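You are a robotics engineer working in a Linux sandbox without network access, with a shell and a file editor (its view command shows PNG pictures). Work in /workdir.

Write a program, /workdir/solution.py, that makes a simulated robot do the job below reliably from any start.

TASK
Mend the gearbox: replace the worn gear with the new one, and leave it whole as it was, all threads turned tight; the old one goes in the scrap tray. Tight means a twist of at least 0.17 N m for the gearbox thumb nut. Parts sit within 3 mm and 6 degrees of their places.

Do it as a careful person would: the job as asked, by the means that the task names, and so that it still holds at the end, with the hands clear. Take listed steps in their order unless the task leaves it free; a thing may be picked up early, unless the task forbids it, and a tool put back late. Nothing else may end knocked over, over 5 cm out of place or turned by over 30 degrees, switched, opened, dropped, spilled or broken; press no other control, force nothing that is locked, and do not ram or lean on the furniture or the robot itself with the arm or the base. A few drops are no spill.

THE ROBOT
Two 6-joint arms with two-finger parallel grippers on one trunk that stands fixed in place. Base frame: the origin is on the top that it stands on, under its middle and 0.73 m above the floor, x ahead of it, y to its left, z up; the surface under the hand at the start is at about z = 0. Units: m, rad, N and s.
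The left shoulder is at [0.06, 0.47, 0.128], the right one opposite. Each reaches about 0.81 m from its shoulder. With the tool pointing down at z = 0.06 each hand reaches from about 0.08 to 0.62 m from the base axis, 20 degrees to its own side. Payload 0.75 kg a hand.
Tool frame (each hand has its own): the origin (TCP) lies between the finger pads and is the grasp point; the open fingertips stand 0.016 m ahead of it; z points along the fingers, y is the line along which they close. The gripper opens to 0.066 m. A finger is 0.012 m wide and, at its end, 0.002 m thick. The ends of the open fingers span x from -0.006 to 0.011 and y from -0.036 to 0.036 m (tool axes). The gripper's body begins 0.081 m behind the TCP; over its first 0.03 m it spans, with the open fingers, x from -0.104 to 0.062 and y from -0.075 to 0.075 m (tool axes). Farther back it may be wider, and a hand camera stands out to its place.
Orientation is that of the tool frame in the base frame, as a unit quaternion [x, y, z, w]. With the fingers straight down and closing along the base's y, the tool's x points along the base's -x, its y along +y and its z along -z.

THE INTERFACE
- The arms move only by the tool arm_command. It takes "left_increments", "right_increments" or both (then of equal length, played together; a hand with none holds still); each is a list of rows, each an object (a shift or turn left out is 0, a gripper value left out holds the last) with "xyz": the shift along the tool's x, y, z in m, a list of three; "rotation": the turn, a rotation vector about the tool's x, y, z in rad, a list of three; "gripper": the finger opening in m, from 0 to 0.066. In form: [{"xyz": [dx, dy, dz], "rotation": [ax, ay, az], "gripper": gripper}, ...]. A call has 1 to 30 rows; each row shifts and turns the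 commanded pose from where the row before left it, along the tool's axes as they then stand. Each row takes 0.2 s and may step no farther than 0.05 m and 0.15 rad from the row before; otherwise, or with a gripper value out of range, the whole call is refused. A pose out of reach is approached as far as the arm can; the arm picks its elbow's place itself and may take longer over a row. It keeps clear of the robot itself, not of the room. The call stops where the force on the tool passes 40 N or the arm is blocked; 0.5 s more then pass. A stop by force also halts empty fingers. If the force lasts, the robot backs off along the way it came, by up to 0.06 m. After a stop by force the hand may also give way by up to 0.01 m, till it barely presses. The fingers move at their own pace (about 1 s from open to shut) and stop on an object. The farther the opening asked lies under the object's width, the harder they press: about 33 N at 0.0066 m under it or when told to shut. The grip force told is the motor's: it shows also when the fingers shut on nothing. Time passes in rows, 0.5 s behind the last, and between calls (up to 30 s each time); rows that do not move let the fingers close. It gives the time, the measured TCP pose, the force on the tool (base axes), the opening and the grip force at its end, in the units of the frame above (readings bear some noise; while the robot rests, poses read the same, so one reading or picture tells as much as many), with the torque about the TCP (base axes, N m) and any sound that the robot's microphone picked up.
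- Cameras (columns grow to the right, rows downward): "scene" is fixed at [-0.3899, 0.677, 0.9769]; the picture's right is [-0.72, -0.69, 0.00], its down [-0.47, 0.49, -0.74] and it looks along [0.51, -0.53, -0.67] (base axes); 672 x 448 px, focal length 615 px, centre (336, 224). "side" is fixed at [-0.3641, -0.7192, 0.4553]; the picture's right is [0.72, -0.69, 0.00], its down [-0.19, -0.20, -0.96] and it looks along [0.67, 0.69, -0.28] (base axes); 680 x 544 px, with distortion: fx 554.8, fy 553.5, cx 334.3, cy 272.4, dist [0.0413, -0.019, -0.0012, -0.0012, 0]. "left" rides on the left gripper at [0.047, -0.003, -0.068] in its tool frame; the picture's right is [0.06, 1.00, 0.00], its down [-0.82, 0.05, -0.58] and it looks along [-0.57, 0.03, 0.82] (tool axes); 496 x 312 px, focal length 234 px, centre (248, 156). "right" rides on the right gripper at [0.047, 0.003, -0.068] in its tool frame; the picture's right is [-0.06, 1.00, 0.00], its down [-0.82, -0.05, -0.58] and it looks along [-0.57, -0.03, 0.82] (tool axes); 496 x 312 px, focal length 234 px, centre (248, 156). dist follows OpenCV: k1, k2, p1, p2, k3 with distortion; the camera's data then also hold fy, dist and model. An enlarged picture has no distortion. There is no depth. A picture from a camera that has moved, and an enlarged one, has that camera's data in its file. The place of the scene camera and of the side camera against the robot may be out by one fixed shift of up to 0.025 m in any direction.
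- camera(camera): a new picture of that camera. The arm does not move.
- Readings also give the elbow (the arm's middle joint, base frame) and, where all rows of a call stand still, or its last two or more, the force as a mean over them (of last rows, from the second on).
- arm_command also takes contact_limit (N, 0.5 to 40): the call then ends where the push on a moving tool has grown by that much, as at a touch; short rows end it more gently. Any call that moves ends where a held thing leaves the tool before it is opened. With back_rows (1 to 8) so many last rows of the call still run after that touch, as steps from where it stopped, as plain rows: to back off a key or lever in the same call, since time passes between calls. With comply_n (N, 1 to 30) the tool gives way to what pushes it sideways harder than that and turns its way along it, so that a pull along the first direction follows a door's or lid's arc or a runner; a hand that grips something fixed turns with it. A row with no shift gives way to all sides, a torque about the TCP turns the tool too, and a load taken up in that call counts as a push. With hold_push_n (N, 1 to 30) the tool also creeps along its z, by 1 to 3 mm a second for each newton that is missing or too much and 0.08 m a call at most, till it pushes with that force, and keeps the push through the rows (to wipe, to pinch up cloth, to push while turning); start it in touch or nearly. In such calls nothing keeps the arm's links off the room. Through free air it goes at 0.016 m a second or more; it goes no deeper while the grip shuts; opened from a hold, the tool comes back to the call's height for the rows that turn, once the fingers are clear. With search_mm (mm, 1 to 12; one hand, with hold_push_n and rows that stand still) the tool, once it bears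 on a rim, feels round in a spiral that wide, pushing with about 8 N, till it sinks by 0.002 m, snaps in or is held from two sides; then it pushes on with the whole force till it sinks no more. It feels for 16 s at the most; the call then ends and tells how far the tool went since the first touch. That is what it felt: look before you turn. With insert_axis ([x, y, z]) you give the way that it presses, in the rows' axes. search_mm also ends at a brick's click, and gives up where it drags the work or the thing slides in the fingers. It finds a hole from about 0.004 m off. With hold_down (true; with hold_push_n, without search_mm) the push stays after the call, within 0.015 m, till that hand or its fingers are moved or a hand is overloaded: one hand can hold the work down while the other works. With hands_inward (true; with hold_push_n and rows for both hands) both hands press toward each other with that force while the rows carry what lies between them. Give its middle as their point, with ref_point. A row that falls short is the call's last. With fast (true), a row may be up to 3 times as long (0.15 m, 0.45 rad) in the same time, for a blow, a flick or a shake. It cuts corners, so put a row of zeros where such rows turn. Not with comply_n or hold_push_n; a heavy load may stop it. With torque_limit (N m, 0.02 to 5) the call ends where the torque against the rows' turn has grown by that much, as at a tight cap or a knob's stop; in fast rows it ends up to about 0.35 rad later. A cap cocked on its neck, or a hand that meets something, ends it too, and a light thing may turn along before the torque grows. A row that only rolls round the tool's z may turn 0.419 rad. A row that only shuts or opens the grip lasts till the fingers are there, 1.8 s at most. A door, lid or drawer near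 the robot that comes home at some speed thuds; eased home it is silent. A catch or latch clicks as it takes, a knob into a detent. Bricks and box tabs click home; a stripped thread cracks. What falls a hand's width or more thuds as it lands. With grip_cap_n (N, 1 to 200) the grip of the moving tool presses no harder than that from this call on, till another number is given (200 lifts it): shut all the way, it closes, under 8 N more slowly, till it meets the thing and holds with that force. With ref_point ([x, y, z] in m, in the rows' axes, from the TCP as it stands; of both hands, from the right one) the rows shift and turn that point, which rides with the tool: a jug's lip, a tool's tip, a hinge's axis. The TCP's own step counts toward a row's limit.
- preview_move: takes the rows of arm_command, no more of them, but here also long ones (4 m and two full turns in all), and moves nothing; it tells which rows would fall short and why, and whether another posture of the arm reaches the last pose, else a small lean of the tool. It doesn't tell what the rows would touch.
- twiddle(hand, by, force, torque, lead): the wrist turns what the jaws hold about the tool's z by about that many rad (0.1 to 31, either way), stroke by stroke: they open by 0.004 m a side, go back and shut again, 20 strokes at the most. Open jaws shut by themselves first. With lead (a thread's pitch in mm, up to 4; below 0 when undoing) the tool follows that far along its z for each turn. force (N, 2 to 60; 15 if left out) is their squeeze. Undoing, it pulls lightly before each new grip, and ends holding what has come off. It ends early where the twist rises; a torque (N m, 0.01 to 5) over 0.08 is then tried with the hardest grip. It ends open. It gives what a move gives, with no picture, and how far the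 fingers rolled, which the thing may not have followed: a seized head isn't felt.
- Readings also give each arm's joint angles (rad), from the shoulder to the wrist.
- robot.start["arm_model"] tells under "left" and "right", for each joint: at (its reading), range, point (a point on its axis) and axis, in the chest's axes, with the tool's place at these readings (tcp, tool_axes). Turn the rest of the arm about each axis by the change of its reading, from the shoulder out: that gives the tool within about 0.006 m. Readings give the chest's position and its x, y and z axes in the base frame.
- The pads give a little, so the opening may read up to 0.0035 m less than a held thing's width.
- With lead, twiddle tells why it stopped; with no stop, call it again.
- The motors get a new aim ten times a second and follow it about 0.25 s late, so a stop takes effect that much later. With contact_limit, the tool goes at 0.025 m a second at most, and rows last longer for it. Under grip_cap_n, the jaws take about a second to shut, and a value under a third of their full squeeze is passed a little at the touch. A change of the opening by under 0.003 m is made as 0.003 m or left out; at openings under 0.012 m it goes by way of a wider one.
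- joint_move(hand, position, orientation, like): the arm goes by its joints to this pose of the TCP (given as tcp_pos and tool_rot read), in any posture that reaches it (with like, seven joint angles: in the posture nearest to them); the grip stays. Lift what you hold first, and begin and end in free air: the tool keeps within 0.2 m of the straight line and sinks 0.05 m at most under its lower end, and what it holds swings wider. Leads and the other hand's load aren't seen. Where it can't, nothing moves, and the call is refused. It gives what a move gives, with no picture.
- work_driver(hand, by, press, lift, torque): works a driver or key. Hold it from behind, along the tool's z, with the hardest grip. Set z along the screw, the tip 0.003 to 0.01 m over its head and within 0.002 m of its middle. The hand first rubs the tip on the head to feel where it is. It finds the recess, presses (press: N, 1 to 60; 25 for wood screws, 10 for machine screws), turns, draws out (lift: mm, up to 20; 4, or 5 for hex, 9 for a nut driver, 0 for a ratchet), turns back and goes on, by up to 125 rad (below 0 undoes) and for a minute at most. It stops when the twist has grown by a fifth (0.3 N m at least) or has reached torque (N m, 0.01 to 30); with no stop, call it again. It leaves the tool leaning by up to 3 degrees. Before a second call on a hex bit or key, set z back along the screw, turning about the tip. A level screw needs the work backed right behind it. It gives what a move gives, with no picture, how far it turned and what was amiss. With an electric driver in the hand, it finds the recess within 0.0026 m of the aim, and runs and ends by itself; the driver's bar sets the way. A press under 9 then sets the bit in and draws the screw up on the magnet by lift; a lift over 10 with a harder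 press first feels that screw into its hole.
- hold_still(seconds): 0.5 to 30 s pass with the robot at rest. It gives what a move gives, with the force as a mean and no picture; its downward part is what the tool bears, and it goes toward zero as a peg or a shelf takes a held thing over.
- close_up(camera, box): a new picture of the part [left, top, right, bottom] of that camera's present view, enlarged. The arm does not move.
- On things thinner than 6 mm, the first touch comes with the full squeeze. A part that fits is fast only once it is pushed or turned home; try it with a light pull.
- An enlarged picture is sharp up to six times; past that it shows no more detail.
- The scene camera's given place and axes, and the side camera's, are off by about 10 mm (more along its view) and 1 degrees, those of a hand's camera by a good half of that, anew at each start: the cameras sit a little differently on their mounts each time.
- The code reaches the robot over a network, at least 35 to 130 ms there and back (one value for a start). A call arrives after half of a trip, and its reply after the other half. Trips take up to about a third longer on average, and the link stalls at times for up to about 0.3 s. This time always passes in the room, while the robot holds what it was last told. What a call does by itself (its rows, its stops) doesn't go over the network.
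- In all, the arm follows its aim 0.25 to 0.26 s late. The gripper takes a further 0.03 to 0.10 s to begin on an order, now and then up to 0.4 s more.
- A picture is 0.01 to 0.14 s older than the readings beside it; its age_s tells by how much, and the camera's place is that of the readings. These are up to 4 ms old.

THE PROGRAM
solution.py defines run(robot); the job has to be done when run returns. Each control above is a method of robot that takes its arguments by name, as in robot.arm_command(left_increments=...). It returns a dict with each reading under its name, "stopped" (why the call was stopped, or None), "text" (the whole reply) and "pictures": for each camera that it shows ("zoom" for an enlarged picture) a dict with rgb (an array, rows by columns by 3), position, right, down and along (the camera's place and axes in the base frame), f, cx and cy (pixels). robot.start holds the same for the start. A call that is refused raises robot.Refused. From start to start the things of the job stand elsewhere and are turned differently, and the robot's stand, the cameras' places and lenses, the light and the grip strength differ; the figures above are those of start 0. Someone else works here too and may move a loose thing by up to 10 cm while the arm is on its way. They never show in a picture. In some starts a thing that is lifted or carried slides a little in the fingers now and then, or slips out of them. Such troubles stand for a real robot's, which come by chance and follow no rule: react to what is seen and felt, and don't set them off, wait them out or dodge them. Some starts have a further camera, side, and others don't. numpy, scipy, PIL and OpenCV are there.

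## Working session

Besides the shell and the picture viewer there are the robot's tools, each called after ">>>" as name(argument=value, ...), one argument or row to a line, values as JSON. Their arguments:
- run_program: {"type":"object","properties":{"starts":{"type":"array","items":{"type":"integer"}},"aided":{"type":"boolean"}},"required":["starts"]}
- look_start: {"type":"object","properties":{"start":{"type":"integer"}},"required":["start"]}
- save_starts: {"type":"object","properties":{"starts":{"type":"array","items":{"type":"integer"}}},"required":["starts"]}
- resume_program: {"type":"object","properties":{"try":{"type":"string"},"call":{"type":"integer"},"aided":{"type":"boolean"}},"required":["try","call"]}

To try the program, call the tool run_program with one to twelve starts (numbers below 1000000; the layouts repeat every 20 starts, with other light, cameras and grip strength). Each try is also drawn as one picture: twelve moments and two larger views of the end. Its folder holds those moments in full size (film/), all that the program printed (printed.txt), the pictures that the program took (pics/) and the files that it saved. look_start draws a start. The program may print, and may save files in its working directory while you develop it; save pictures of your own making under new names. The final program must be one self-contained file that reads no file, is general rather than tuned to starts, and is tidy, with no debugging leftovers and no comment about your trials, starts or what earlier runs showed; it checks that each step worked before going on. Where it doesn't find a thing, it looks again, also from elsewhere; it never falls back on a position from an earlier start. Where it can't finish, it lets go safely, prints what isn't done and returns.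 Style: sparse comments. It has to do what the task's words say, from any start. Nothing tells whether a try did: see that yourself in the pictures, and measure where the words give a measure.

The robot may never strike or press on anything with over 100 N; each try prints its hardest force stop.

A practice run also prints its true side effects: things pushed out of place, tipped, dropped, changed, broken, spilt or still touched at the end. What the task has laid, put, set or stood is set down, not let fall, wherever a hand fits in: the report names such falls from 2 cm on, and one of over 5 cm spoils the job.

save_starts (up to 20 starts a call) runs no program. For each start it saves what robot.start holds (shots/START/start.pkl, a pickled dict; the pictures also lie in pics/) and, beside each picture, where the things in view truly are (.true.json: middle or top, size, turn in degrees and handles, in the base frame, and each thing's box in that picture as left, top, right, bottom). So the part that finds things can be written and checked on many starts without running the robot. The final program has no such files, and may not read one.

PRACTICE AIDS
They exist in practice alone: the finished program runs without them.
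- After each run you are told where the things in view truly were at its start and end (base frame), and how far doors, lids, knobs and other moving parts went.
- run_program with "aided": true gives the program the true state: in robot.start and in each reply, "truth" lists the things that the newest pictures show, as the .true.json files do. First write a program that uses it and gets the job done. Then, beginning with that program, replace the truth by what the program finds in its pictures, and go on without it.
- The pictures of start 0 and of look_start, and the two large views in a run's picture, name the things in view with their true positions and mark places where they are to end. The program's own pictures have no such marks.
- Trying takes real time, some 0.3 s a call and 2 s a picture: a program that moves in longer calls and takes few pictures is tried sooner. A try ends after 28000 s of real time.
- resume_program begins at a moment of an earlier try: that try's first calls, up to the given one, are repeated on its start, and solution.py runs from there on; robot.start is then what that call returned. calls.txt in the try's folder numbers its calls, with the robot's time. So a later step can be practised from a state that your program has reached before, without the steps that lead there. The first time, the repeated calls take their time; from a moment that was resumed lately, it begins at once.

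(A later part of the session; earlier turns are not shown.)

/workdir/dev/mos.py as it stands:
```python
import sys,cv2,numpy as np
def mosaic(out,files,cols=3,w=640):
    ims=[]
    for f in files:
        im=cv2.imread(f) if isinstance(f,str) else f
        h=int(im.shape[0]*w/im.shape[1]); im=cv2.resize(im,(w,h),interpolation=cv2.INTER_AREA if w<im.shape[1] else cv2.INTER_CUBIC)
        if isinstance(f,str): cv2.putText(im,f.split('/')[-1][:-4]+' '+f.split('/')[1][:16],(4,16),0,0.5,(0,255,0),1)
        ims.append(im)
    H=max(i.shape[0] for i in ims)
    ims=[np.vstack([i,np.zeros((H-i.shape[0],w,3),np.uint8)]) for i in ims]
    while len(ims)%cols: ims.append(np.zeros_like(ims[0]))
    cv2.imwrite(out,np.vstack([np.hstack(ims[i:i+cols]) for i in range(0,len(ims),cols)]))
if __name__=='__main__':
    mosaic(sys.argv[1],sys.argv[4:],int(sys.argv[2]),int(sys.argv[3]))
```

```bash
cd /workdir/runs/014_start1 && grep -v -E "went|settle" log.txt | cut -c1-200 | sed -e 's/  */ /g' | head -c 29000
```

```text
=== STEP 0 find the tray and the new gear call 0 clock 0.0 real 1
scene gearbox [ 0.203 -0.0084] 0.6562225304038359
hand gearbox [ 0.2198 -0.0052] 0.6350565314312575
 look 005 r 9.6 0.72 346 surprise [-0.1 7.4 -2.2 -1.8 -0.9 0.1] at [ -50.4 -106.9 178.8] G [219.8 -5.2 0.2] m [0. 0. 0. 0.]
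candidates scrap tray [([0.199, 0.17], 1.82), ([0.178, 0.17], 1.06), ([0.227, 0.17], 1.03)]
 look 009 l 23.5 0.66 211 surprise [ 6.1 12.2 -3.5 5.4 -2.1 -0.5] at [-46.8 279. 179.3] G [219.7 -10.8 0.3] m [0. 0. 0. 0.]
candidates scrap tray [([0.216, 0.166], 1.8), ([0.195, 0.166], 1.11), ([0.237, 0.167], 0.99)]
 see 009_scrap l 23.5 0.78 159 col 0.65 moved [-8.9 -4. 6.1 -0. -1.6 -0.6] at [216.1 157.1 2. ] tilt 1.6 [([0.225, 0.163, 0.02], 0)]
candidates new gear [([0.238, -0.214], 1.55), ([0.411, 0.263], 0.95), ([0.41, 0.128], 0.94)]
 look 013 r 33.2 0.65 288 surprise [ 3.8 -0.2 -1. -0.3 0.8 0.1] at [ -39.2 -276.3 182.5] G [217.6 -14.8 0.9] m [-0.2 -0. -0. -0. ]
candidates new gear [([0.255, -0.225], 1.61), ([0.238, 0.085], 1.15), ([0.291, 0.07], 1.12)]
 see 014_new r 33.2 0.75 143 col 1.00 moved [ 1.5 0.3 -0. -0.1 -0.1 -1.3] at [ 254.3 -225.8 9. ] tilt 0.1 [([0.261, -0.226, 0.019], 0)]
=== STEP 1 take off the thumb nut call 14 clock 33.2 real 65
 look 017 l 43.0 0.75 281 surprise [-2.8 -0.3 -0.4 -0.4 -0.1 -0.5] at [ 1. 90.5 125.1] G [216.6 -15. 0.4] m [-0.5 -0.1 0.1 -0.1]
 look 019 l 45.1 0.87 154 surprise [ 2. 1.1 0.1 -0.1 0.3 -0.1] at [ -2.6 90.3 125.1] G [216.4 -14.9 0.7] m [-0.1 -0.1 0.1 -0.1]
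 look 021 l 48.1 0.78 80 surprise [ 0.1 -0.1 -0.4 0. 0.1 0. ] at [ -2.1 90.5 125.8] G [216.5 -15.6 0.6] m [ 1.3 0.2 0.2 -0.1]
 look 026 l 53.7 0.84 79 surprise [-0.4 0.3 0.3 -0.1 0.3 -0.3] at [ 0.6 89. 98.2] G [216.5 -15.5 0.6] m [ 1.2 0.2 0.2 -0.1]
 see 026_thumb l 53.7 0.37 37 col 1.00 moved [ 0.1 -0.2 0.3 0. -0. 0. ] at [215.7 72.5 80.7] tilt 0.0 [([0.225, 0.073, 0.089], 0), ([0.225, -0.103, 0.089], 0)]
NUT 0.0 seen -0.35
STROKE 61.5 True 0.0226 2.89 [-0.12, -0.36, 0.02]
STROKE 69.4 True 0.0228 2.889 [-0.05, -0.06, -0.03]
 look 034 l 73.4 0.85 81 surprise [ 0.2 -0.2 -0.3 0.1 0.1 -0.2] at [ -0.3 88.9 101. ] G [216.5 -15.2 0.7] m [ 1.3 0.3 0.2 -0.1]
 see 034_thumb l 73.4 0.38 39 col 1.00 moved [ 0.2 -0.1 0.1 0. -0.1 0. ] at [215.6 72.7 82.7] tilt 0.1 [([0.225, 0.073, 0.091], 0), ([0.225, -0.103, 0.089], 0)]
NUT 1.84 seen 1.72
STROKE 79.1 True 0.023 2.885 [0.05, -0.27, -0.05]
STROKE 87.0 True 0.023 2.89 [-0.02, -0.18, -0.04]
 look 040 l 90.9 0.85 82 surprise [-0. 0.1 -0.1 0.1 0.1 -0.1] at [ 0.2 88.4 102.4] G [216.5 -15. 0.7] m [ 1.3 0.3 0.2 -0.1]
 see 040_thumb l 90.9 0.39 40 col 1.00 moved [ 0.5 -0. 0.4 0.1 -0.1 0. ] at [215.7 72.6 84.3] tilt 0.1 [([0.225, 0.073, 0.093], 0), ([0.225, -0.103, 0.089], 0)]
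NUT 3.68 seen 3.29
STROKE 95.8 True 0.0226 2.898 [-0.05, -0.1, -0.04]
STROKE 106.1 True 0.0223 2.891 [0.16, -0.11, -0.01]
 look 047 l 110.0 0.85 84 surprise [ 0.1 -0.2 -0.1 0.1 0.1 -0. ] at [ -0.2 88.2 105.1] G [216.6 -15.2 0.7] m [ 1.3 0.3 0.2 -0.1]
 see 047_thumb l 110.0 0.41 43 col 1.00 moved [ 0.2 -0.1 0.4 0. -0.1 0. ] at [215.7 72.7 86.1] tilt 0.1 [([0.225, 0.073, 0.095], 0), ([0.225, -0.103, 0.089], 0)]
NUT 5.52 seen 5.14
STROKE 114.6 True 0.0226 2.888 [-0.05, -0.1, 0.02]
 look 050 l 115.7 0.89 71 surprise [-0.1 0. -0.3 0.2 0. -0.1] at [ 1. 86.4 111.8] G [216.5 -15.1 0.7] m [ 1.3 0.3 0.2 -0.1]
 see 050_thumb l 115.7 0.44 27 col 1.00 moved [ 1.1 -0.5 -0.9 -0.1 -0.1 -0. ] at [216.1 71.9 91.1] tilt 0.1 [([0.226, 0.071, 0.102], 1), ([0.225, -0.103, 0.089], 0)]
PULL 6.2 height 6.44 seen 10.06 [ 0. 0.5 -0.9]
 see 055_thumb l 124.6 0.66 39 col 0.98 moved [ 1.3 0. -0.8 -0.1 -0.8 -0. ] at [324.6 108.1 32.1] tilt 0.7 [([0.332, 0.108, 0.043], 1), ([0.225, -0.103, 0.089], 0)]
LAY thumb nut 126.7 [0.325 0.106 0.009] short -1.9 [-2. 2.2 0.2]
 see 059_thumb l 129.3 0.63 65 col 1.00 moved [ 0.5 0.3 -1.5 -0.3 0.1 -0. ] at [324.4 107.9 8.6] tilt 0.3 [([0.332, 0.107, 0.018], 0), ([0.225, -0.103, 0.089], 0)]
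=== STEP 2 take off the thumb nut call 59 clock 129.3 real 256
 look 062 r 137.8 0.82 321 surprise [-2.3 1.4 0.7 -0. -0.5 0.1] at [ -2.5 -85.2 126.9] G [216.6 -15.1 0.7] m [ 0.1 -0. -0.1 -0. ]
 look 064 r 140.1 0.87 154 surprise [-0.3 0.2 0.1 -0.2 -0.3 0.2] at [ -5.9 -84.4 127.4] G [216.6 -15.3 0.6] m [ 0.6 0.1 -0.1 -0.1]
 look 066 r 143.2 0.89 69 surprise [ 0.2 0.6 0.2 0.1 -0. 0. ] at [ -6.4 -84.8 127.7] G [216.6 -15.3 0.6] m [ 0.8 0.1 -0. -0.2]
 look 070 r 147.5 0.82 44 surprise [ 0.1 -0.7 0.2 0.2 0.1 0.1] at [ 0.4 -88.2 98.9] G [216.6 -15.3 0.6] m [ 0.6 0. 0. -0.2]
 see 070_thumb r 147.5 0.36 36 col 1.00 moved [ 1. 0.2 0.1 0. -0.2 0. ] at [ 217.9 -102.4 80.9] tilt 0.2 [([0.332, 0.107, 0.018], 0), ([0.225, -0.103, 0.089], 0)]
NUT 0.0 seen -0.13
STROKE 154.2 True 0.0228 2.878 [0.08, 0.1, -0.02]
STROKE 162.2 True 0.023 2.883 [-0.2, 0.18, -0.06]
 look 077 r 166.5 0.84 49 surprise [-0.3 -0.5 -0.1 0.1 0.1 0.1] at [ 1.7 -87.1 101.7] G [216.6 -15.3 0.6] m [ 0.7 0. -0. -0.3]
 see 077_thumb r 166.5 0.36 36 col 1.00 moved [ 1.1 0.3 0. 0.1 -0.3 0. ] at [ 218.2 -102.3 82.8] tilt 0.3 [([0.332, 0.107, 0.018], 0), ([0.225, -0.103, 0.091], 0)]
NUT 1.83 seen 1.8
STROKE 175.8 True 0.0228 2.886 [-0.18, 0.04, -0.06]
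STROKE 183.7 True 0.0221 2.881 [-0.14, 0.07, -0.04]
 look 086 r 187.7 0.83 48 surprise [ 0.1 -0.1 0. -0. 0. 0.1] at [ 0.7 -87.8 101.4] G [217. -15.1 0.7] m [ 0.7 0. -0. -0.3]
 see 086_thumb r 187.7 0.33 33 col 1.00 moved [ 0.9 0. -0.1 0.1 -0.2 0. ] at [ 218.2 -102.2 84.7] tilt 0.2 [([0.332, 0.107, 0.018], 0), ([0.225, -0.103, 0.093], 0)]
NUT 3.67 seen 3.73
STROKE 193.7 True 0.0224 2.882 [-0.34, 0.11, -0.01]
STROKE 207.6 True 0.0224 2.888 [0.02, -0.06, 0.01]
 look 097 r 211.6 0.84 50 surprise [-0.2 -0.2 -0.2 0.1 -0. -0.1] at [ 0.7 -88. 103.6] G [217. -15.1 0.6] m [ 0.7 0. -0. -0.3]
 see 097_thumb r 211.6 0.36 36 col 1.00 moved [ 1. 0.2 -0.4 0.1 -0.2 0. ] at [ 218.3 -102.2 86.9] tilt 0.2 [([0.332, 0.107, 0.018], 0), ([0.225, -0.103, 0.095], 0)]
NUT 5.51 seen 5.88
STROKE 216.3 True 0.0228 2.891 [0.03, -0.06, 0.01]
 look 100 r 217.5 0.83 65 surprise [ 0.1 -0.2 0.1 0. -0.2 0.1] at [ -0. -87.7 107.1] G [217. -15.1 0.7] m [ 0.8 0. -0. -0.3]
 see 100_thumb r 217.5 0.48 28 col 1.00 moved [ 0.4 -0.1 -0.6 0. -0.2 0. ] at [ 218.2 -102.7 89.3] tilt 0.2 [([0.332, 0.107, 0.018], 0), ([0.226, -0.103, 0.099], 1)]
PULL 3.3 height 6.43 seen 8.3 [3.1 3.8 1.5]
 see 105_thumb r 225.8 0.59 33 col 1.00 moved [ 1.9 0. -0.9 -0.1 5.9 -0. ] at [ 268.8 -165.5 30.8] tilt 5.7 [([0.332, 0.107, 0.018], 0), ([0.275, -0.164, 0.039], 1)]
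LAY thumb nut 227.8 [ 0.269 -0.164 0.009] short 0.0 [-0.8 -0.3 4. ]
 see 109_thumb r 230.3 0.59 61 col 1.00 moved [ 0. 0.1 -1.6 0.2 -1.4 -0. ] at [ 268. -163.8 10.6] tilt 1.3 [([0.332, 0.107, 0.018], 0), ([0.274, -0.163, 0.018], 0)]
=== STEP 3 take off the bridge call 109 clock 230.3 real 438
 look 111 r 233.5 0.85 229 surprise [-0.6 0.2 -0.4 0.1 0. -0.3] at [ -0.3 -18.5 132.7] G [217. -15. 0.6] m [ 0.8 0. -0. -0.3]
 look 113 r 236.2 0.85 211 surprise [ 0.2 0.2 -0.1 0. -0.1 0.3] at [ -1. -18.9 89.6] G [216.9 -15. 0.7] m [ 0.8 -0. -0. -0.3]
GRIP bridge 240.5 0.0272 [-0.4 -0.7 -0.3 4.7 6. -3.6]
 see 119_bridge r 246.1 0.69 88 col 0.75 moved [ 0.2 -0. 0.1 0.1 -0. -0.1] at [328.8 -94.6 27.6] tilt 0.4 [([0.336, -0.095, 0.031], 1)]
LAY bridge 248.2 [ 0.328 -0.094 0.009] short 0.5 [-2. -4.9 6.6]
 see 123_bridge r 250.7 0.77 114 col 0.75 moved [-0.7 -0.5 0.5 -0. -0.2 -0. ] at [329.3 -93.7 9.1] tilt 0.2 [([0.336, -0.094, 0.013], 0)]
=== STEP 4 take off the middle gear call 123 clock 250.7 real 479
 look 125 r 254.5 0.67 109 surprise [-0.5 0.5 0.1 -0.4 0.2 -0.3] at [ -2.1 -1.7 121.4] G [217.1 -15. 0.7] m [ 0.8 -0. -0. -0.3]
 look 127 r 256.6 0.64 97 surprise [-0.3 0.9 0.4 -0. -0.1 0.1] at [ 1.1 2.6 83.9] G [217.1 -14.9 0.7] m [ 0.8 -0. -0. -0.3]
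GRIP middle gear 261.7 0.0144 [ 0.1 -0.3 -0.4 3.1 6.6 -3.3]
 see 134_middle r 268.5 0.60 91 col 0.59 moved [-0.8 0. 0.1 -0. -0.1 -0. ] at [ 188.4 -174.9 33.4] tilt 0.2 [([0.196, -0.175, 0.048], 0)]
LAY middle gear 270.8 [ 0.189 -0.175 0.009] short 0.1 [0.3 1.9 2.4]
 see 138_middle r 273.5 0.64 157 col 0.95 moved [ 0.1 -0.3 0.2 -0.1 0.6 -0.1] at [ 189.9 -173.2 8.9] tilt 0.1 [([0.197, -0.173, 0.024], 0)]
=== STEP 5 lay the worn gear in the scrap tray call 138 clock 273.5 real 517
 look 141 l 282.9 0.70 129 surprise [ 0.5 0.2 0.2 -0.1 -0.7 0.4] at [ -1.5 34.8 110.5] G [217.1 -15.1 0.6] m [ 1.2 0.3 0.2 -0.1]
 look 143 l 285.4 0.70 100 surprise [-0.6 0.1 0.3 0.1 -0. -0.2] at [ 0.9 36.6 74.4] G [216.8 -15. 0.4] m [ 1.2 0.3 0.3 -0.1]
GRIP worn gear 291.4 0.0176 [-0.1 0.5 -0. -3.7 1.7 -0. ]
 look 151 l 296.4 0.63 139 surprise [0.1 1.3 0.6 0.3 0.6 0.1] at [ 0.6 172.8 146.8] G [217. -14.8 0.4] m [ 1.2 0.3 0.3 -0.1]
 see 152_worn l 296.4 0.53 63 col 0.37 moved [ 0.5 -0.1 -0. -0.1 -0.1 -0.2] at [216.1 159.5 120.9] tilt 0.6 [([0.226, 0.159, 0.13], 1)]
 see 153_scrap l 296.4 0.86 39 col 0.53 moved [ 3.9 -1. -1.8 -0.1 1. 1.1] at [215.1 160.9 3.9] tilt 0.9 [([0.225, 0.163, 0.02], 0)]
 see 155_worn l 299.2 0.54 65 col 0.37 moved [-0. 0. -0.1 -0.1 -0.1 0. ] at [215.4 160.6 35.6] tilt 0.9 [([0.224, 0.16, 0.045], 1)]
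LAY worn gear 301.5 [0.215 0.161 0.013] short -0.3 [-1.4 1. 5.6]
 see 159_worn l 304.0 0.46 83 col 0.81 moved [-0.2 0. -0.2 0.1 0.5 0.2] at [215.1 160. 12.9] tilt 0.2 [([0.224, 0.159, 0.023], 0)]
 see 161_scrap l 306.0 0.90 76 col 0.67 moved [ 0.1 0.5 -0.3 0.2 0.6 -0.1] at [215.6 161. 4.1] tilt 0.5 [([0.225, 0.163, 0.02], 0)]
SCRAP [-0.4 -1. 8.7]
=== STEP 6 fit the new gear call 161 clock 306.0 real 561
 see 164_new r 313.3 0.72 137 col 1.00 moved [-0.9 -0.7 -0.3 0.3 -0.1 0.3] at [ 255.1 -224.9 9.3] tilt 0.4 [([0.262, -0.226, 0.019], 0)]
 see 166_new r 315.7 0.64 97 col 1.00 moved [ 0.5 0.2 -0.1 0.1 0.1 0.1] at [ 254.9 -225.4 9.5] tilt 0.5 [([0.262, -0.226, 0.019], 0)]
GRIP new gear 320.5 0.0176 [-0.3 0.4 0.4 -2.2 4. 2.4]
 look 173 r 326.0 0.73 49 surprise [ 0.2 0.3 -0.3 -0.4 -0. -0.2] at [ 0.1 35.1 120.2] G [217.1 -14.8 0.3] m [ 0.8 -0. 0. -0.3]
 see 173_new r 326.0 0.48 55 col 0.85 moved [ 0.2 -0.1 0.1 0. -0.2 -0. ] at [217.4 19.5 94.8] tilt 0.6 [([0.226, 0.019, 0.104], 1)]
HOLD new gear [ 0.3 -0.1 -0.3] 0.4
 look 175 r 327.9 0.72 69 surprise [-0.3 0.9 -0.1 -0.4 -0. -0.1] at [ 3.5 34.7 106.8] G [217.2 -14.7 0.4] m [ 0.8 -0. 0. -0.3]
 see 175_new r 327.9 0.51 59 col 0.87 moved [ 0. 0. -0. -0. 0. -0.] at [220.3 19.5 81.7] tilt 0.5 [([0.229, 0.019, 0.091], 1)]
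 look 177 r 329.7 0.77 67 surprise [ 0.1 0.7 -0.3 -0.3 0. -0.1] at [ 0.1 36.4 107.4] G [217.1 -14.8 0.4] m [ 0.8 -0. 0. -0.3]
 see 177_new r 329.7 0.53 61 col 0.85 moved [ 0. -0. 0. 0. 0. 0.] at [216.7 21.3 82.2] tilt 0.6 [([0.225, 0.021, 0.092], 0)]
ENTER new gear 26.6 [ 0. 0.3 -1.2]
 look 180 r 334.4 0.61 64 surprise [-0.2 0.5 0.3 -0.2 0. 0. ] at [ 0.3 36.6 68.1] G [217.2 -14.8 0.4] m [ 0.8 -0. 0. -0.3]
 see 180_new r 334.4 0.62 72 col 0.84 moved [ 0.1 0. -0.2 -0. 0.1 -0.1] at [217.1 21.5 43.4] tilt 0.3 [([0.226, 0.021, 0.053], 0)]
SEAT new gear [0.1 0.5 0.2] 0.3 [1.4 4.8 9.1]
=== STEP 7 fit the middle gear call 182 clock 338.3 real 602
 see 184_middle r 341.9 0.67 168 col 1.00 moved [-0.3 0.5 -0.1 -0. 0.2 0.3] at [ 189.4 -172.9 9. ] tilt 0.1 [([0.197, -0.173, 0.024], 0)]
 see 186_middle r 344.5 0.62 124 col 0.87 moved [-0.2 -0.2 -0. 0.1 -0. 0.1] at [ 189.7 -172.7 9. ] tilt 0.2 [([0.197, -0.173, 0.024], 0)]
GRIP middle gear 349.6 0.0144 [ 0.5 -0.2 0.5 1.2 -0.8 2.8]
 look 193 r 354.4 0.62 65 surprise [ 0.4 1.2 -0.4 -0.5 0.1 0. ] at [ 1.1 -0.1 126.9] G [217.3 -14.9 0.4] m [ 0.8 -0. 0. -0.3]
 see 194_middle r 354.4 0.48 74 col 0.60 moved [ 0.1 -0. -0.2 -0.1 -0. 0. ] at [218.4 -15.1 92.3] tilt 0.7 [([0.227, -0.016, 0.107], 0)]
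HOLD middle gear [-0.4 -0. -0.7] 0.1
 look 196 r 356.5 0.63 73 surprise [ 0.2 0.4 0.2 0. -0. 0.1] at [ -0. -0.2 116.3] G [217.1 -15. 0.4] m [ 0.8 -0. 0. -0.3]
 see 197_middle r 356.5 0.51 77 col 0.60 moved [ 0. 0. -0. -0.1 0. -0. ] at [217.4 -14.7 82.2] tilt 0.1 [([0.226, -0.016, 0.097], 0)]
ENTER middle gear 28.4 [-0.6 -1.4 -2.3]
 look 200 r 361.4 0.61 73 surprise [-0.1 -0.4 0.2 0.2 0.3 0.1] at [ 0. 1. 77.2] G [217.1 -15. 0.3] m [ 0.8 -0. 0. -0.3]
 see 201_middle r 361.4 0.58 88 col 0.60 moved [ 0.2 0. -0.2 -0.1 0.2 0. ] at [217.1 -13.7 43.3] tilt 0.1 [([0.225, -0.015, 0.058], 0)]
SEAT middle gear [-0.2 1.3 0.1] 0.1 [2.3 4. 5.6]
=== STEP 8 fit the bridge call 203 clock 364.6 real 638
 see 205_bridge r 367.9 0.75 112 col 0.75 moved [-0.8 0.1 -0.3 0. 0.2 0.5] at [329.2 -92.9 9.4] tilt 0.1 [([0.336, -0.094, 0.013], 0)]
 see 207_bridge r 370.2 0.76 114 col 0.75 moved [ 0.1 0.5 -0.1 -0.1 0.1 0. ] at [328.7 -93. 9.5] tilt 0.1 [([0.336, -0.094, 0.013], 0)]
GRIP bridge 374.1 0.0272 [ 0.4 0.2 -0.9 5.9 4.5 2.9]
 look 213 r 378.6 0.83 18 surprise [ 0.3 -0.1 -0.1 -0. -0. 0.1] at [ 0.5 -19.4 117.2] G [217.3 -15. 0.3] m [ 0.8 -0. 0. -0.3]
 see 213_bridge r 378.6 0.81 104 col 0.75 moved [ 0. -0. -0. 0.1 0.2 0.2] at [218.1 -16.3 102.4] tilt 1.1 [([0.226, -0.017, 0.106], 1)]
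HOLD bridge [-0.4 -0. 0.9] 0.3
 look 215 r 380.5 0.86 52 surprise [-0.2 -0.1 -0.2 0.1 -0. -0.1] at [ 0.8 -18.5 106.4] G [217.1 -15. 0.3] m [ 0.8 -0. 0. -0.3]
 see 215_bridge r 380.5 0.84 108 col 0.75 moved [-0. 0. 0. 0. 0. -0.] at [218.1 -15.2 91.8] tilt 0.3 [([0.226, -0.016, 0.096], 1)]
ENTER bridge 6.5 [ 1. 4.8 -1.8]
 look 223 r 390.0 0.80 50 surprise [-0.1 -0.5 -0.1 0.2 -0. 0.1] at [ 0.1 -17.9 87.8] G [217.2 -15. 0.3] m [ 0.8 -0. 0. -0.3]
 see 223_bridge r 390.0 0.86 111 col 0.75 moved [ 0. -0. 0.1 0.1 0.4 0. ] at [217.3 -14.5 73.2] tilt 0.5 [([0.226, -0.015, 0.077], 0)]
SEAT bridge [0.1 0.5 0.2] 0.5 [-2.2 -3.5 -3.7]
=== STEP 9 screw the thumb nut on tight call 225 clock 393.1 real 679
 see 228_thumb l 402.0 0.67 67 col 1.00 moved [ 1.2 0.8 -0.3 0.1 -0.2 0. ] at [325.2 109.1 8.9] tilt 0.4 [([0.332, 0.107, 0.018], 0), ([0.274, -0.162, 0.018], 0)]
 see 231_thumb l 405.0 0.49 51 col 1.00 moved [ 0.8 -0.1 0.1 0. 0.7 -0. ] at [325.1 109.9 8.9] tilt 0.5 [([0.332, 0.107, 0.018], 0), ([0.274, -0.162, 0.018], 0)]
GRIP thumb nut 410.0 0.0224 [-0.1 0.2 0.8 0.6 6. -1.1]
 look 238 l 414.5 0.68 227 surprise [ 1.3 -0.9 -0.7 -0.2 0.2 -0.1] at [ -0. 87.9 126.3] G [217.3 -15. 0.3] m [ 1.2 0.3 0.3 -0.1]
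 see 238_thumb l 414.5 0.65 37 col 0.99 moved [-1.5 0.1 1.2 -0.1 -1.8 -0. ] at [217.7 70.7 106.9] tilt 2.0 [([0.226, 0.071, 0.117], 1), ([0.274, -0.162, 0.018], 0)]
HOLD thumb nut [-1.5 0.1 0.3] 1.4
 look 241 l 419.2 0.89 59 surprise [-0.1 0. 0.2 0.1 0.4 -0.2] at [ 0.8 85.9 111.7] G [217. -14.6 0.4] m [ 1.2 0.3 0.3 -0.1]
 see 241_thumb l 419.2 0.66 39 col 1.00 moved [ 1.4 0.1 -0. -0.1 7.8 -0. ] at [216.7 71. 93.1] tilt 7.8 [([0.225, 0.072, 0.103], 2), ([0.274, -0.162, 0.018], 0)]
ENTER thumb nut 4.7 [ 0.1 -0.7 1.7]
STROKE 430.8 True 0.0224 -2.883 [0.15, 0.05, -0.01]
 look 250 l 432.0 0.83 76 surprise [-0.4 0.2 1.4 0. -0.5 -0.2] at [ 2.1 87.9 108.8] G [217.1 -14.6 0.4] m [ 1.3 0.2 0.3 -0.1]
 see 250_thumb l 432.0 0.51 29 col 1.00 moved [-1.1 -1.8 -4. -0.1 0.3 -0. ] at [217.3 74.9 92.2] tilt 0.3 [([0.227, 0.075, 0.101], 6), ([0.275, -0.162, 0.018], 0)]
PULL 3.8 height 5.13 seen 11.22 [ 2.4 -5.3 -0.1]
 look 254 l 437.5 0.67 225 surprise [-1.6 -0.3 -1.9 -0. 0. -0.2] at [ 1. 90.6 128.6] G [217.1 -14.4 0.5] m [ 1.3 0.2 0.3 -0.1]
 see 254_thumb l 437.5 0.61 36 col 1.00 moved [-1.4 -0.1 0.1 -0.1 -8. 0. ] at [215.8 72.9 108.3] tilt 8.0 [([0.226, 0.073, 0.118], 7), ([0.275, -0.162, 0.018], 0)]
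HOLD thumb nut [-1.5 0.2 0.4] 1.7
 look 257 l 442.4 0.90 71 surprise [ 0.5 -0.2 0.4 0.2 -0. -0.2] at [ 1. 88.1 110.3] G [216.9 -13.8 0.5] m [ 1.3 0.3 0.3 -0.1]
 see 257_thumb l 442.4 0.60 36 col 1.00 moved [ 1.4 0. -0.1 -0.2 7.6 0. ] at [217.5 73.9 91.8] tilt 7.6 [([0.227, 0.074, 0.102], 2), ([0.275, -0.162, 0.018], 0)]
ENTER thumb nut 3.3 [-1.1 2. -0.5]
STROKE 451.7 True 0.022 -2.882 [0.03, 0.02, 0.08]
 look 264 l 452.9 0.84 74 surprise [-0.3 -0.2 -0.2 -0.2 -0.1 0.2] at [ 0.5 86.9 102.5] G [216.9 -13.7 0.5] m [ 1.3 0.3 0.3 -0.1]
 see 264_thumb l 452.9 0.50 28 col 1.00 moved [ 0.1 0.1 1.6 0. -0. 0. ] at [216.1 74.3 84.9] tilt 0.0 [([0.227, 0.073, 0.096], 1), ([0.275, -0.162, 0.018], 0)]
PULL 0.6 height 5.12 seen 3.85 [ 0.8 -2. -7.5]
 look 267 l 458.4 0.87 68 surprise [-0.1 -0.4 1.9 0.1 -0.2 0.4] at [ 1. 87. 101.2] G [216.9 -13.7 0.5] m [ 1.3 0.3 0.3 -0.1]
 see 267_thumb l 458.4 0.41 42 col 1.00 moved [-0. -0.2 0.6 0. -0. -0. ] at [216.4 74.4 85.5] tilt 0.0 [([0.227, 0.074, 0.095], 0), ([0.275, -0.162, 0.018], 0)]
NUT 5.12 seen 4.49
STROKE 467.4 True 0.0228 -2.878 [-0.08, 0.0, 0.02]
STROKE 476.5 True 0.0228 -2.884 [-0.02, -0.06, 0.02]
 look 275 l 480.5 0.87 58 surprise [-0.7 -0.8 -0.5 0.1 0. 0.2] at [ 0.3 88.9 102.5] G [216.9 -13.5 0.5] m [ 1.2 0.3 0.3 -0.1]
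 see 275_thumb l 480.5 0.35 36 col 1.00 moved [-0.1 -0.7 0.2 -0.1 0. 0. ] at [216.8 74.8 84.1] tilt 0.1 [([0.227, 0.074, 0.093], 0), ([0.275, -0.162, 0.018], 0)]
NUT 3.29 seen 3.14
STROKE 485.0 True 0.023 -2.877 [-0.31, -0.02, 0.1]
STROKE 492.9 True 0.0228 -2.884 [-0.25, 0.05, 0.08]
 look 280 l 496.9 0.86 58 surprise [ 0.7 -0.4 -0. 0.1 0.1 -0.2] at [ -0.9 88.3 102.5] G [217.1 -13. 0.4] m [ 1.2 0.3 0.3 -0.1]
 see 280_thumb l 496.9 0.38 39 col 1.00 moved [ 0. 0.4 0.1 0. -0. -0. ] at [216.2 75. 82.4] tilt 0.0 [([0.227, 0.074, 0.091], 0), ([0.275, -0.162, 0.018], 0)]
NUT 1.45 seen 1.38
STROKE 508.3 True 0.0227 -2.883 [-0.27, -0.05, 0.06]
 STOP 520.0 stopped in row 16 (left hand): the torque grew by the amount asked; the commanded pose is now the measured one
STROKE 520.0 False 0.0227 0.066 [-0.2, -0.03, -0.06]
TIGHT 0.032 lag 0.127 0.11 0.0227
TIGHT -0.016 lag 0.141 0.07 0.0227
TIGHT -0.064 lag 0.152 0.1 0.0227
TIGHT -0.112 lag 0.174 0.11 0.0227
TIGHT -0.165 lag 0.148 0.12 0.0227
TIGHT -0.213 lag 0.16 0.14 0.0227
TIGHT -0.26 lag 0.187 0.17 0.0227
TIGHT -0.309 lag 0.197 0.2 0.0227
TIGHT -0.355 lag 0.227 0.22 0.0227
TIGHT -0.406 lag 0.217 0.24 0.0226
TIGHT -0.451 lag 0.258 0.27 0.0226
TIGHT -0.501 lag 0.256 0.3 0.0226
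TIGHT -0.55 lag 0.262 0.3 0.0226
TIGHT -0.599 lag 0.273 0.3 0.0226
TIGHT -0.642 lag 0.328 0.39 0.0226
 look 301 l 535.3 0.64 210 surprise [ 0.6 0.2 -0.5 -0.2 -0.2 -0. ] at [ -0.6 89.2 100.2] G [216.7 -12.8 0.5] m [ 1.2 0.3 0.3 -0.1]
 see 301_thumb l 535.3 0.49 51 col 1.00 moved [ 0.2 -0.6 0.8 -0. -0. 0. ] at [215.4 75.6 80.2] tilt 0.1 [([0.226, 0.074, 0.089], 0), ([0.275, -0.162, 0.018], 0)]
NUT home -0.0007743035032341944
=== STEP 10 screw the thumb nut on tight call 302 clock 538.0 real 1033
 see 305_thumb r 546.1 0.00 0 col 0.00 moved [-0.2 -0.2 -0. -0. 0. 0. ] at [ 268.1 -163.6 10.6] tilt 1.3 [([0.226, 0.074, 0.089], 0), ([0.357, -0.189, 0.018], 0)]
TROUBLE 546.1 the thumb nut is not where it was
candidates thumb nut [([0.33, -0.177], 1.59), ([0.256, 0.048], 1.4), ([0.239, 0.267], 1.2)]
 look 310 r 553.6 0.78 14 surprise [-1.9 -0.6 0.2 -0. 0.4 0.1] at [ 37.8 -246.1 184.5] G [216.3 -12.8 0.5] m [ 0.8 -0. 0. -0.3]
candidates thumb nut [([0.35, -0.187], 1.69), ([0.429, 0.204], 0.82), ([0.407, 0.201], 0.6)]
 see 311_thumb r 553.6 0.60 65 col 1.00 moved [ 1.2 0.4 -2.3 1.2 4.7 -0. ] at [ 349.3 -187.2 11.3] tilt 4.8 [([0.226, 0.074, 0.089], 0), ([0.357, -0.189, 0.018], 0)]
 see 313_thumb r 557.8 0.52 54 col 1.00 moved [-1.4 -0.3 4.1 0.2 0.3 0. ] at [ 349.4 -186.1 7. ] tilt 5.0 [([0.226, 0.074, 0.089], 0), ([0.357, -0.189, 0.018], 0)]
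 see 315_thumb r 560.1 0.37 38 col 1.00 moved [ 1.4 -0.1 -2. -0.1 2. 0. ] at [ 349.6 -187.3 9.1] tilt 6.9 [([0.226, 0.074, 0.089], 0), ([0.357, -0.189, 0.018], 0)]
GRIP thumb nut 563.9 0.0224 [-0.6 0. 0.1 4.7 -3.4 -1.8]
 look 321 r 568.7 0.74 236 surprise [-1.6 -1.1 0.5 0.1 -0.2 -0.1] at [ -0.1 -89.9 123.9] G [216.3 -12.8 0.5] m [ 0.8 -0. 0. -0.3]
 see 321_thumb r 568.7 0.43 24 col 0.95 moved [-0.6 0.2 1.2 0.2 0.3 -0. ] at [ 216.2 -103. 104.8] tilt 1.1 [([0.226, 0.074, 0.089], 0), ([0.226, -0.104, 0.114], 7)]
HOLD thumb nut [0.1 0.2 1. ] 2.5
 look 324 r 572.9 0.79 63 surprise [-0.4 -0.4 0.2 -0. -0.3 0.2] at [ 1.2 -87.4 113.8] G [216.7 -12.5 0.7] m [ 0.8 -0. 0. -0.3]
 see 324_thumb r 572.9 0.41 24 col 1.00 moved [-1.1 -0.3 0.1 0.4 -6.8 0. ] at [ 217.6 -101.5 94.6] tilt 6.5 [([0.226, 0.074, 0.089], 0), ([0.228, -0.102, 0.104], 7)]
ENTER thumb nut 5.4 [0.2 1.2 7.9]
STROKE 584.8 True 0.0219 -2.895 [0.06, -0.1, 0.0]
 look 333 r 585.9 0.89 45 surprise [ 1.8 2.4 -0.4 0.1 -0. 0.6] at [ -2.7 -90. 103.3] G [216.7 -12.5 0.7] m [ 0.9 0. 0. -0.4]
 see 333_thumb r 585.9 0.36 20 col 0.99 moved [ 0. -1. -0. -0.1 -0.1 -0. ] at [ 216.8 -100.3 86. ] tilt 0.1 [([0.226, 0.072, 0.089], 0), ([0.225, -0.104, 0.095], 0)]
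PULL -0.2 height 5.14 seen 5.03 [ 1.8 5.6 -2.3]
 look 336 r 591.4 0.77 63 surprise [-0.1 0.2 0. -0.2 0. 0.5] at [ -1.3 -89.7 102.3] G [216.4 -13. 0.5] m [ 0.9 -0. 0. -0.4]
 see 336_thumb r 591.4 0.37 35 col 1.00 moved [ 0.5 -0.6 -0.4 -0.1 -0. -0. ] at [ 217. -100.3 86.5] tilt 0.1 [([0.226, 0.072, 0.089], 0), ([0.225, -0.104, 0.095], 0)]
NUT 5.14 seen 5.55
STROKE 598.3 True 0.0226 -2.89 [0.01, -0.17, 0.01]
STROKE 606.2 True 0.0229 -2.89 [0.1, -0.09, 0.0]
 look 343 r 610.1 0.81 67 surprise [-0.4 0.4 0.1 -0.2 -0.2 0.2] at [ 0. -87.8 105.1] G [216.5 -13. 0.5] m [ 0.9 -0. 0. -0.4]
 see 343_thumb r 610.1 0.38 39 col 1.00 moved [ 0.5 -0.2 -0.7 -0.1 -0.1 -0. ] at [ 217.3 -100.4 85. ] tilt 0.2 [([0.226, 0.072, 0.089], 0), ([0.226, -0.104, 0.093], 0)]
NUT 3.29 seen 4.04
STROKE 618.3 True 0.0229 -2.893 [0.17, -0.29, 0.05]
STROKE 626.3 True 0.0228 -2.899 [0.1, 0.05, 0.03]
 look 351 r 630.2 0.82 67 surprise [-0.3 0.5 -0.4 -0.1 0.1 -0.1] at [ -0. -87.6 102.4] G [216.6 -13.2 0.4] m [ 0.9 -0. 0. -0.4]
 see 351_thumb r 630.2 0.34 35 col 1.00 moved [ 0.4 0.1 -0.6 -0.1 -0.1 -0. ] at [ 217.6 -100.9 83. ] tilt 0.1 [([0.226, 0.071, 0.089], 0), ([0.226, -0.105, 0.091], 0)]
NUT 1.45 seen 2.04
STROKE 648.0 True 0.0226 -2.894 [0.11, -0.17, 0.06]
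 STOP 659.4 stopped in row 18 (right hand): the torque grew by the amount asked; the commanded pose is now the measured one
STROKE 659.4 False 0.0228 -0.219 [-0.11, -0.12, -0.12]
TIGHT -0.245 lag 0.185 0.14 0.0228
TIGHT -0.294 lag 0.192 0.16 0.0228
TIGHT -0.341 lag 0.21 0.17 0.0228
TIGHT -0.388 lag 0.234 0.21 0.0228
TIGHT -0.439 lag 0.23 0.29 0.0228
TIGHT -0.484 lag 0.271 0.25 0.0228
TIGHT -0.534 lag 0.264 0.25 0.0228
TIGHT -0.588 lag 0.239 0.27 0.0227
TIGHT -0.629 lag 0.303 0.37 0.0227
TIGHT -0.677 lag 0.319 0.35 0.0227
 look 371 r 669.9 0.82 68 surprise [-0.2 0.8 -0.2 -0.6 -0.1 -0.1] at [ -0.1 -87.7 101.5] G [216.7 -13.5 0.6] m [ 0.9 -0. 0. -0.4]
 see 371_thumb r 669.9 0.37 37 col 1.00 moved [ 0.7 0.2 -0.2 0. -0.2 -0. ] at [ 216.9 -101.6 81.2] tilt 0.2 [([0.226, 0.071, 0.089], 0), ([0.226, -0.105, 0.089], 0)]
NUT home 0.00015423234784624207
```

View /workdir/runs/014_start1/film.png

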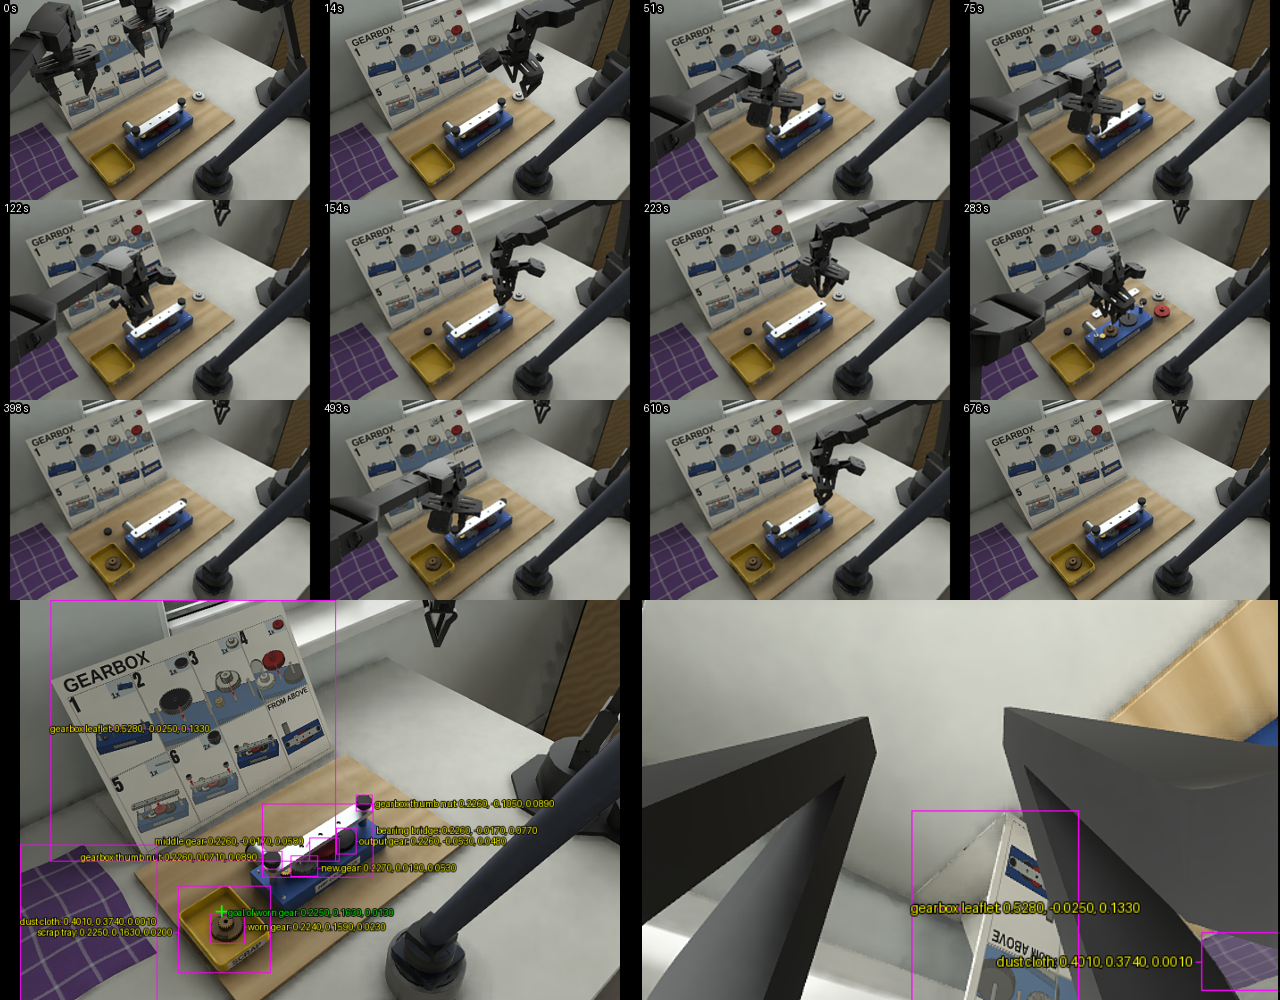

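```bash
cd /workdir; S=runs/014_start1/seen; python3 dev/mos.py view/m.png 3 620 $S/{055,105,238,241,250,257,315,321,324,070,059,311}_thumb.jpg
```

```text
(no output)
```

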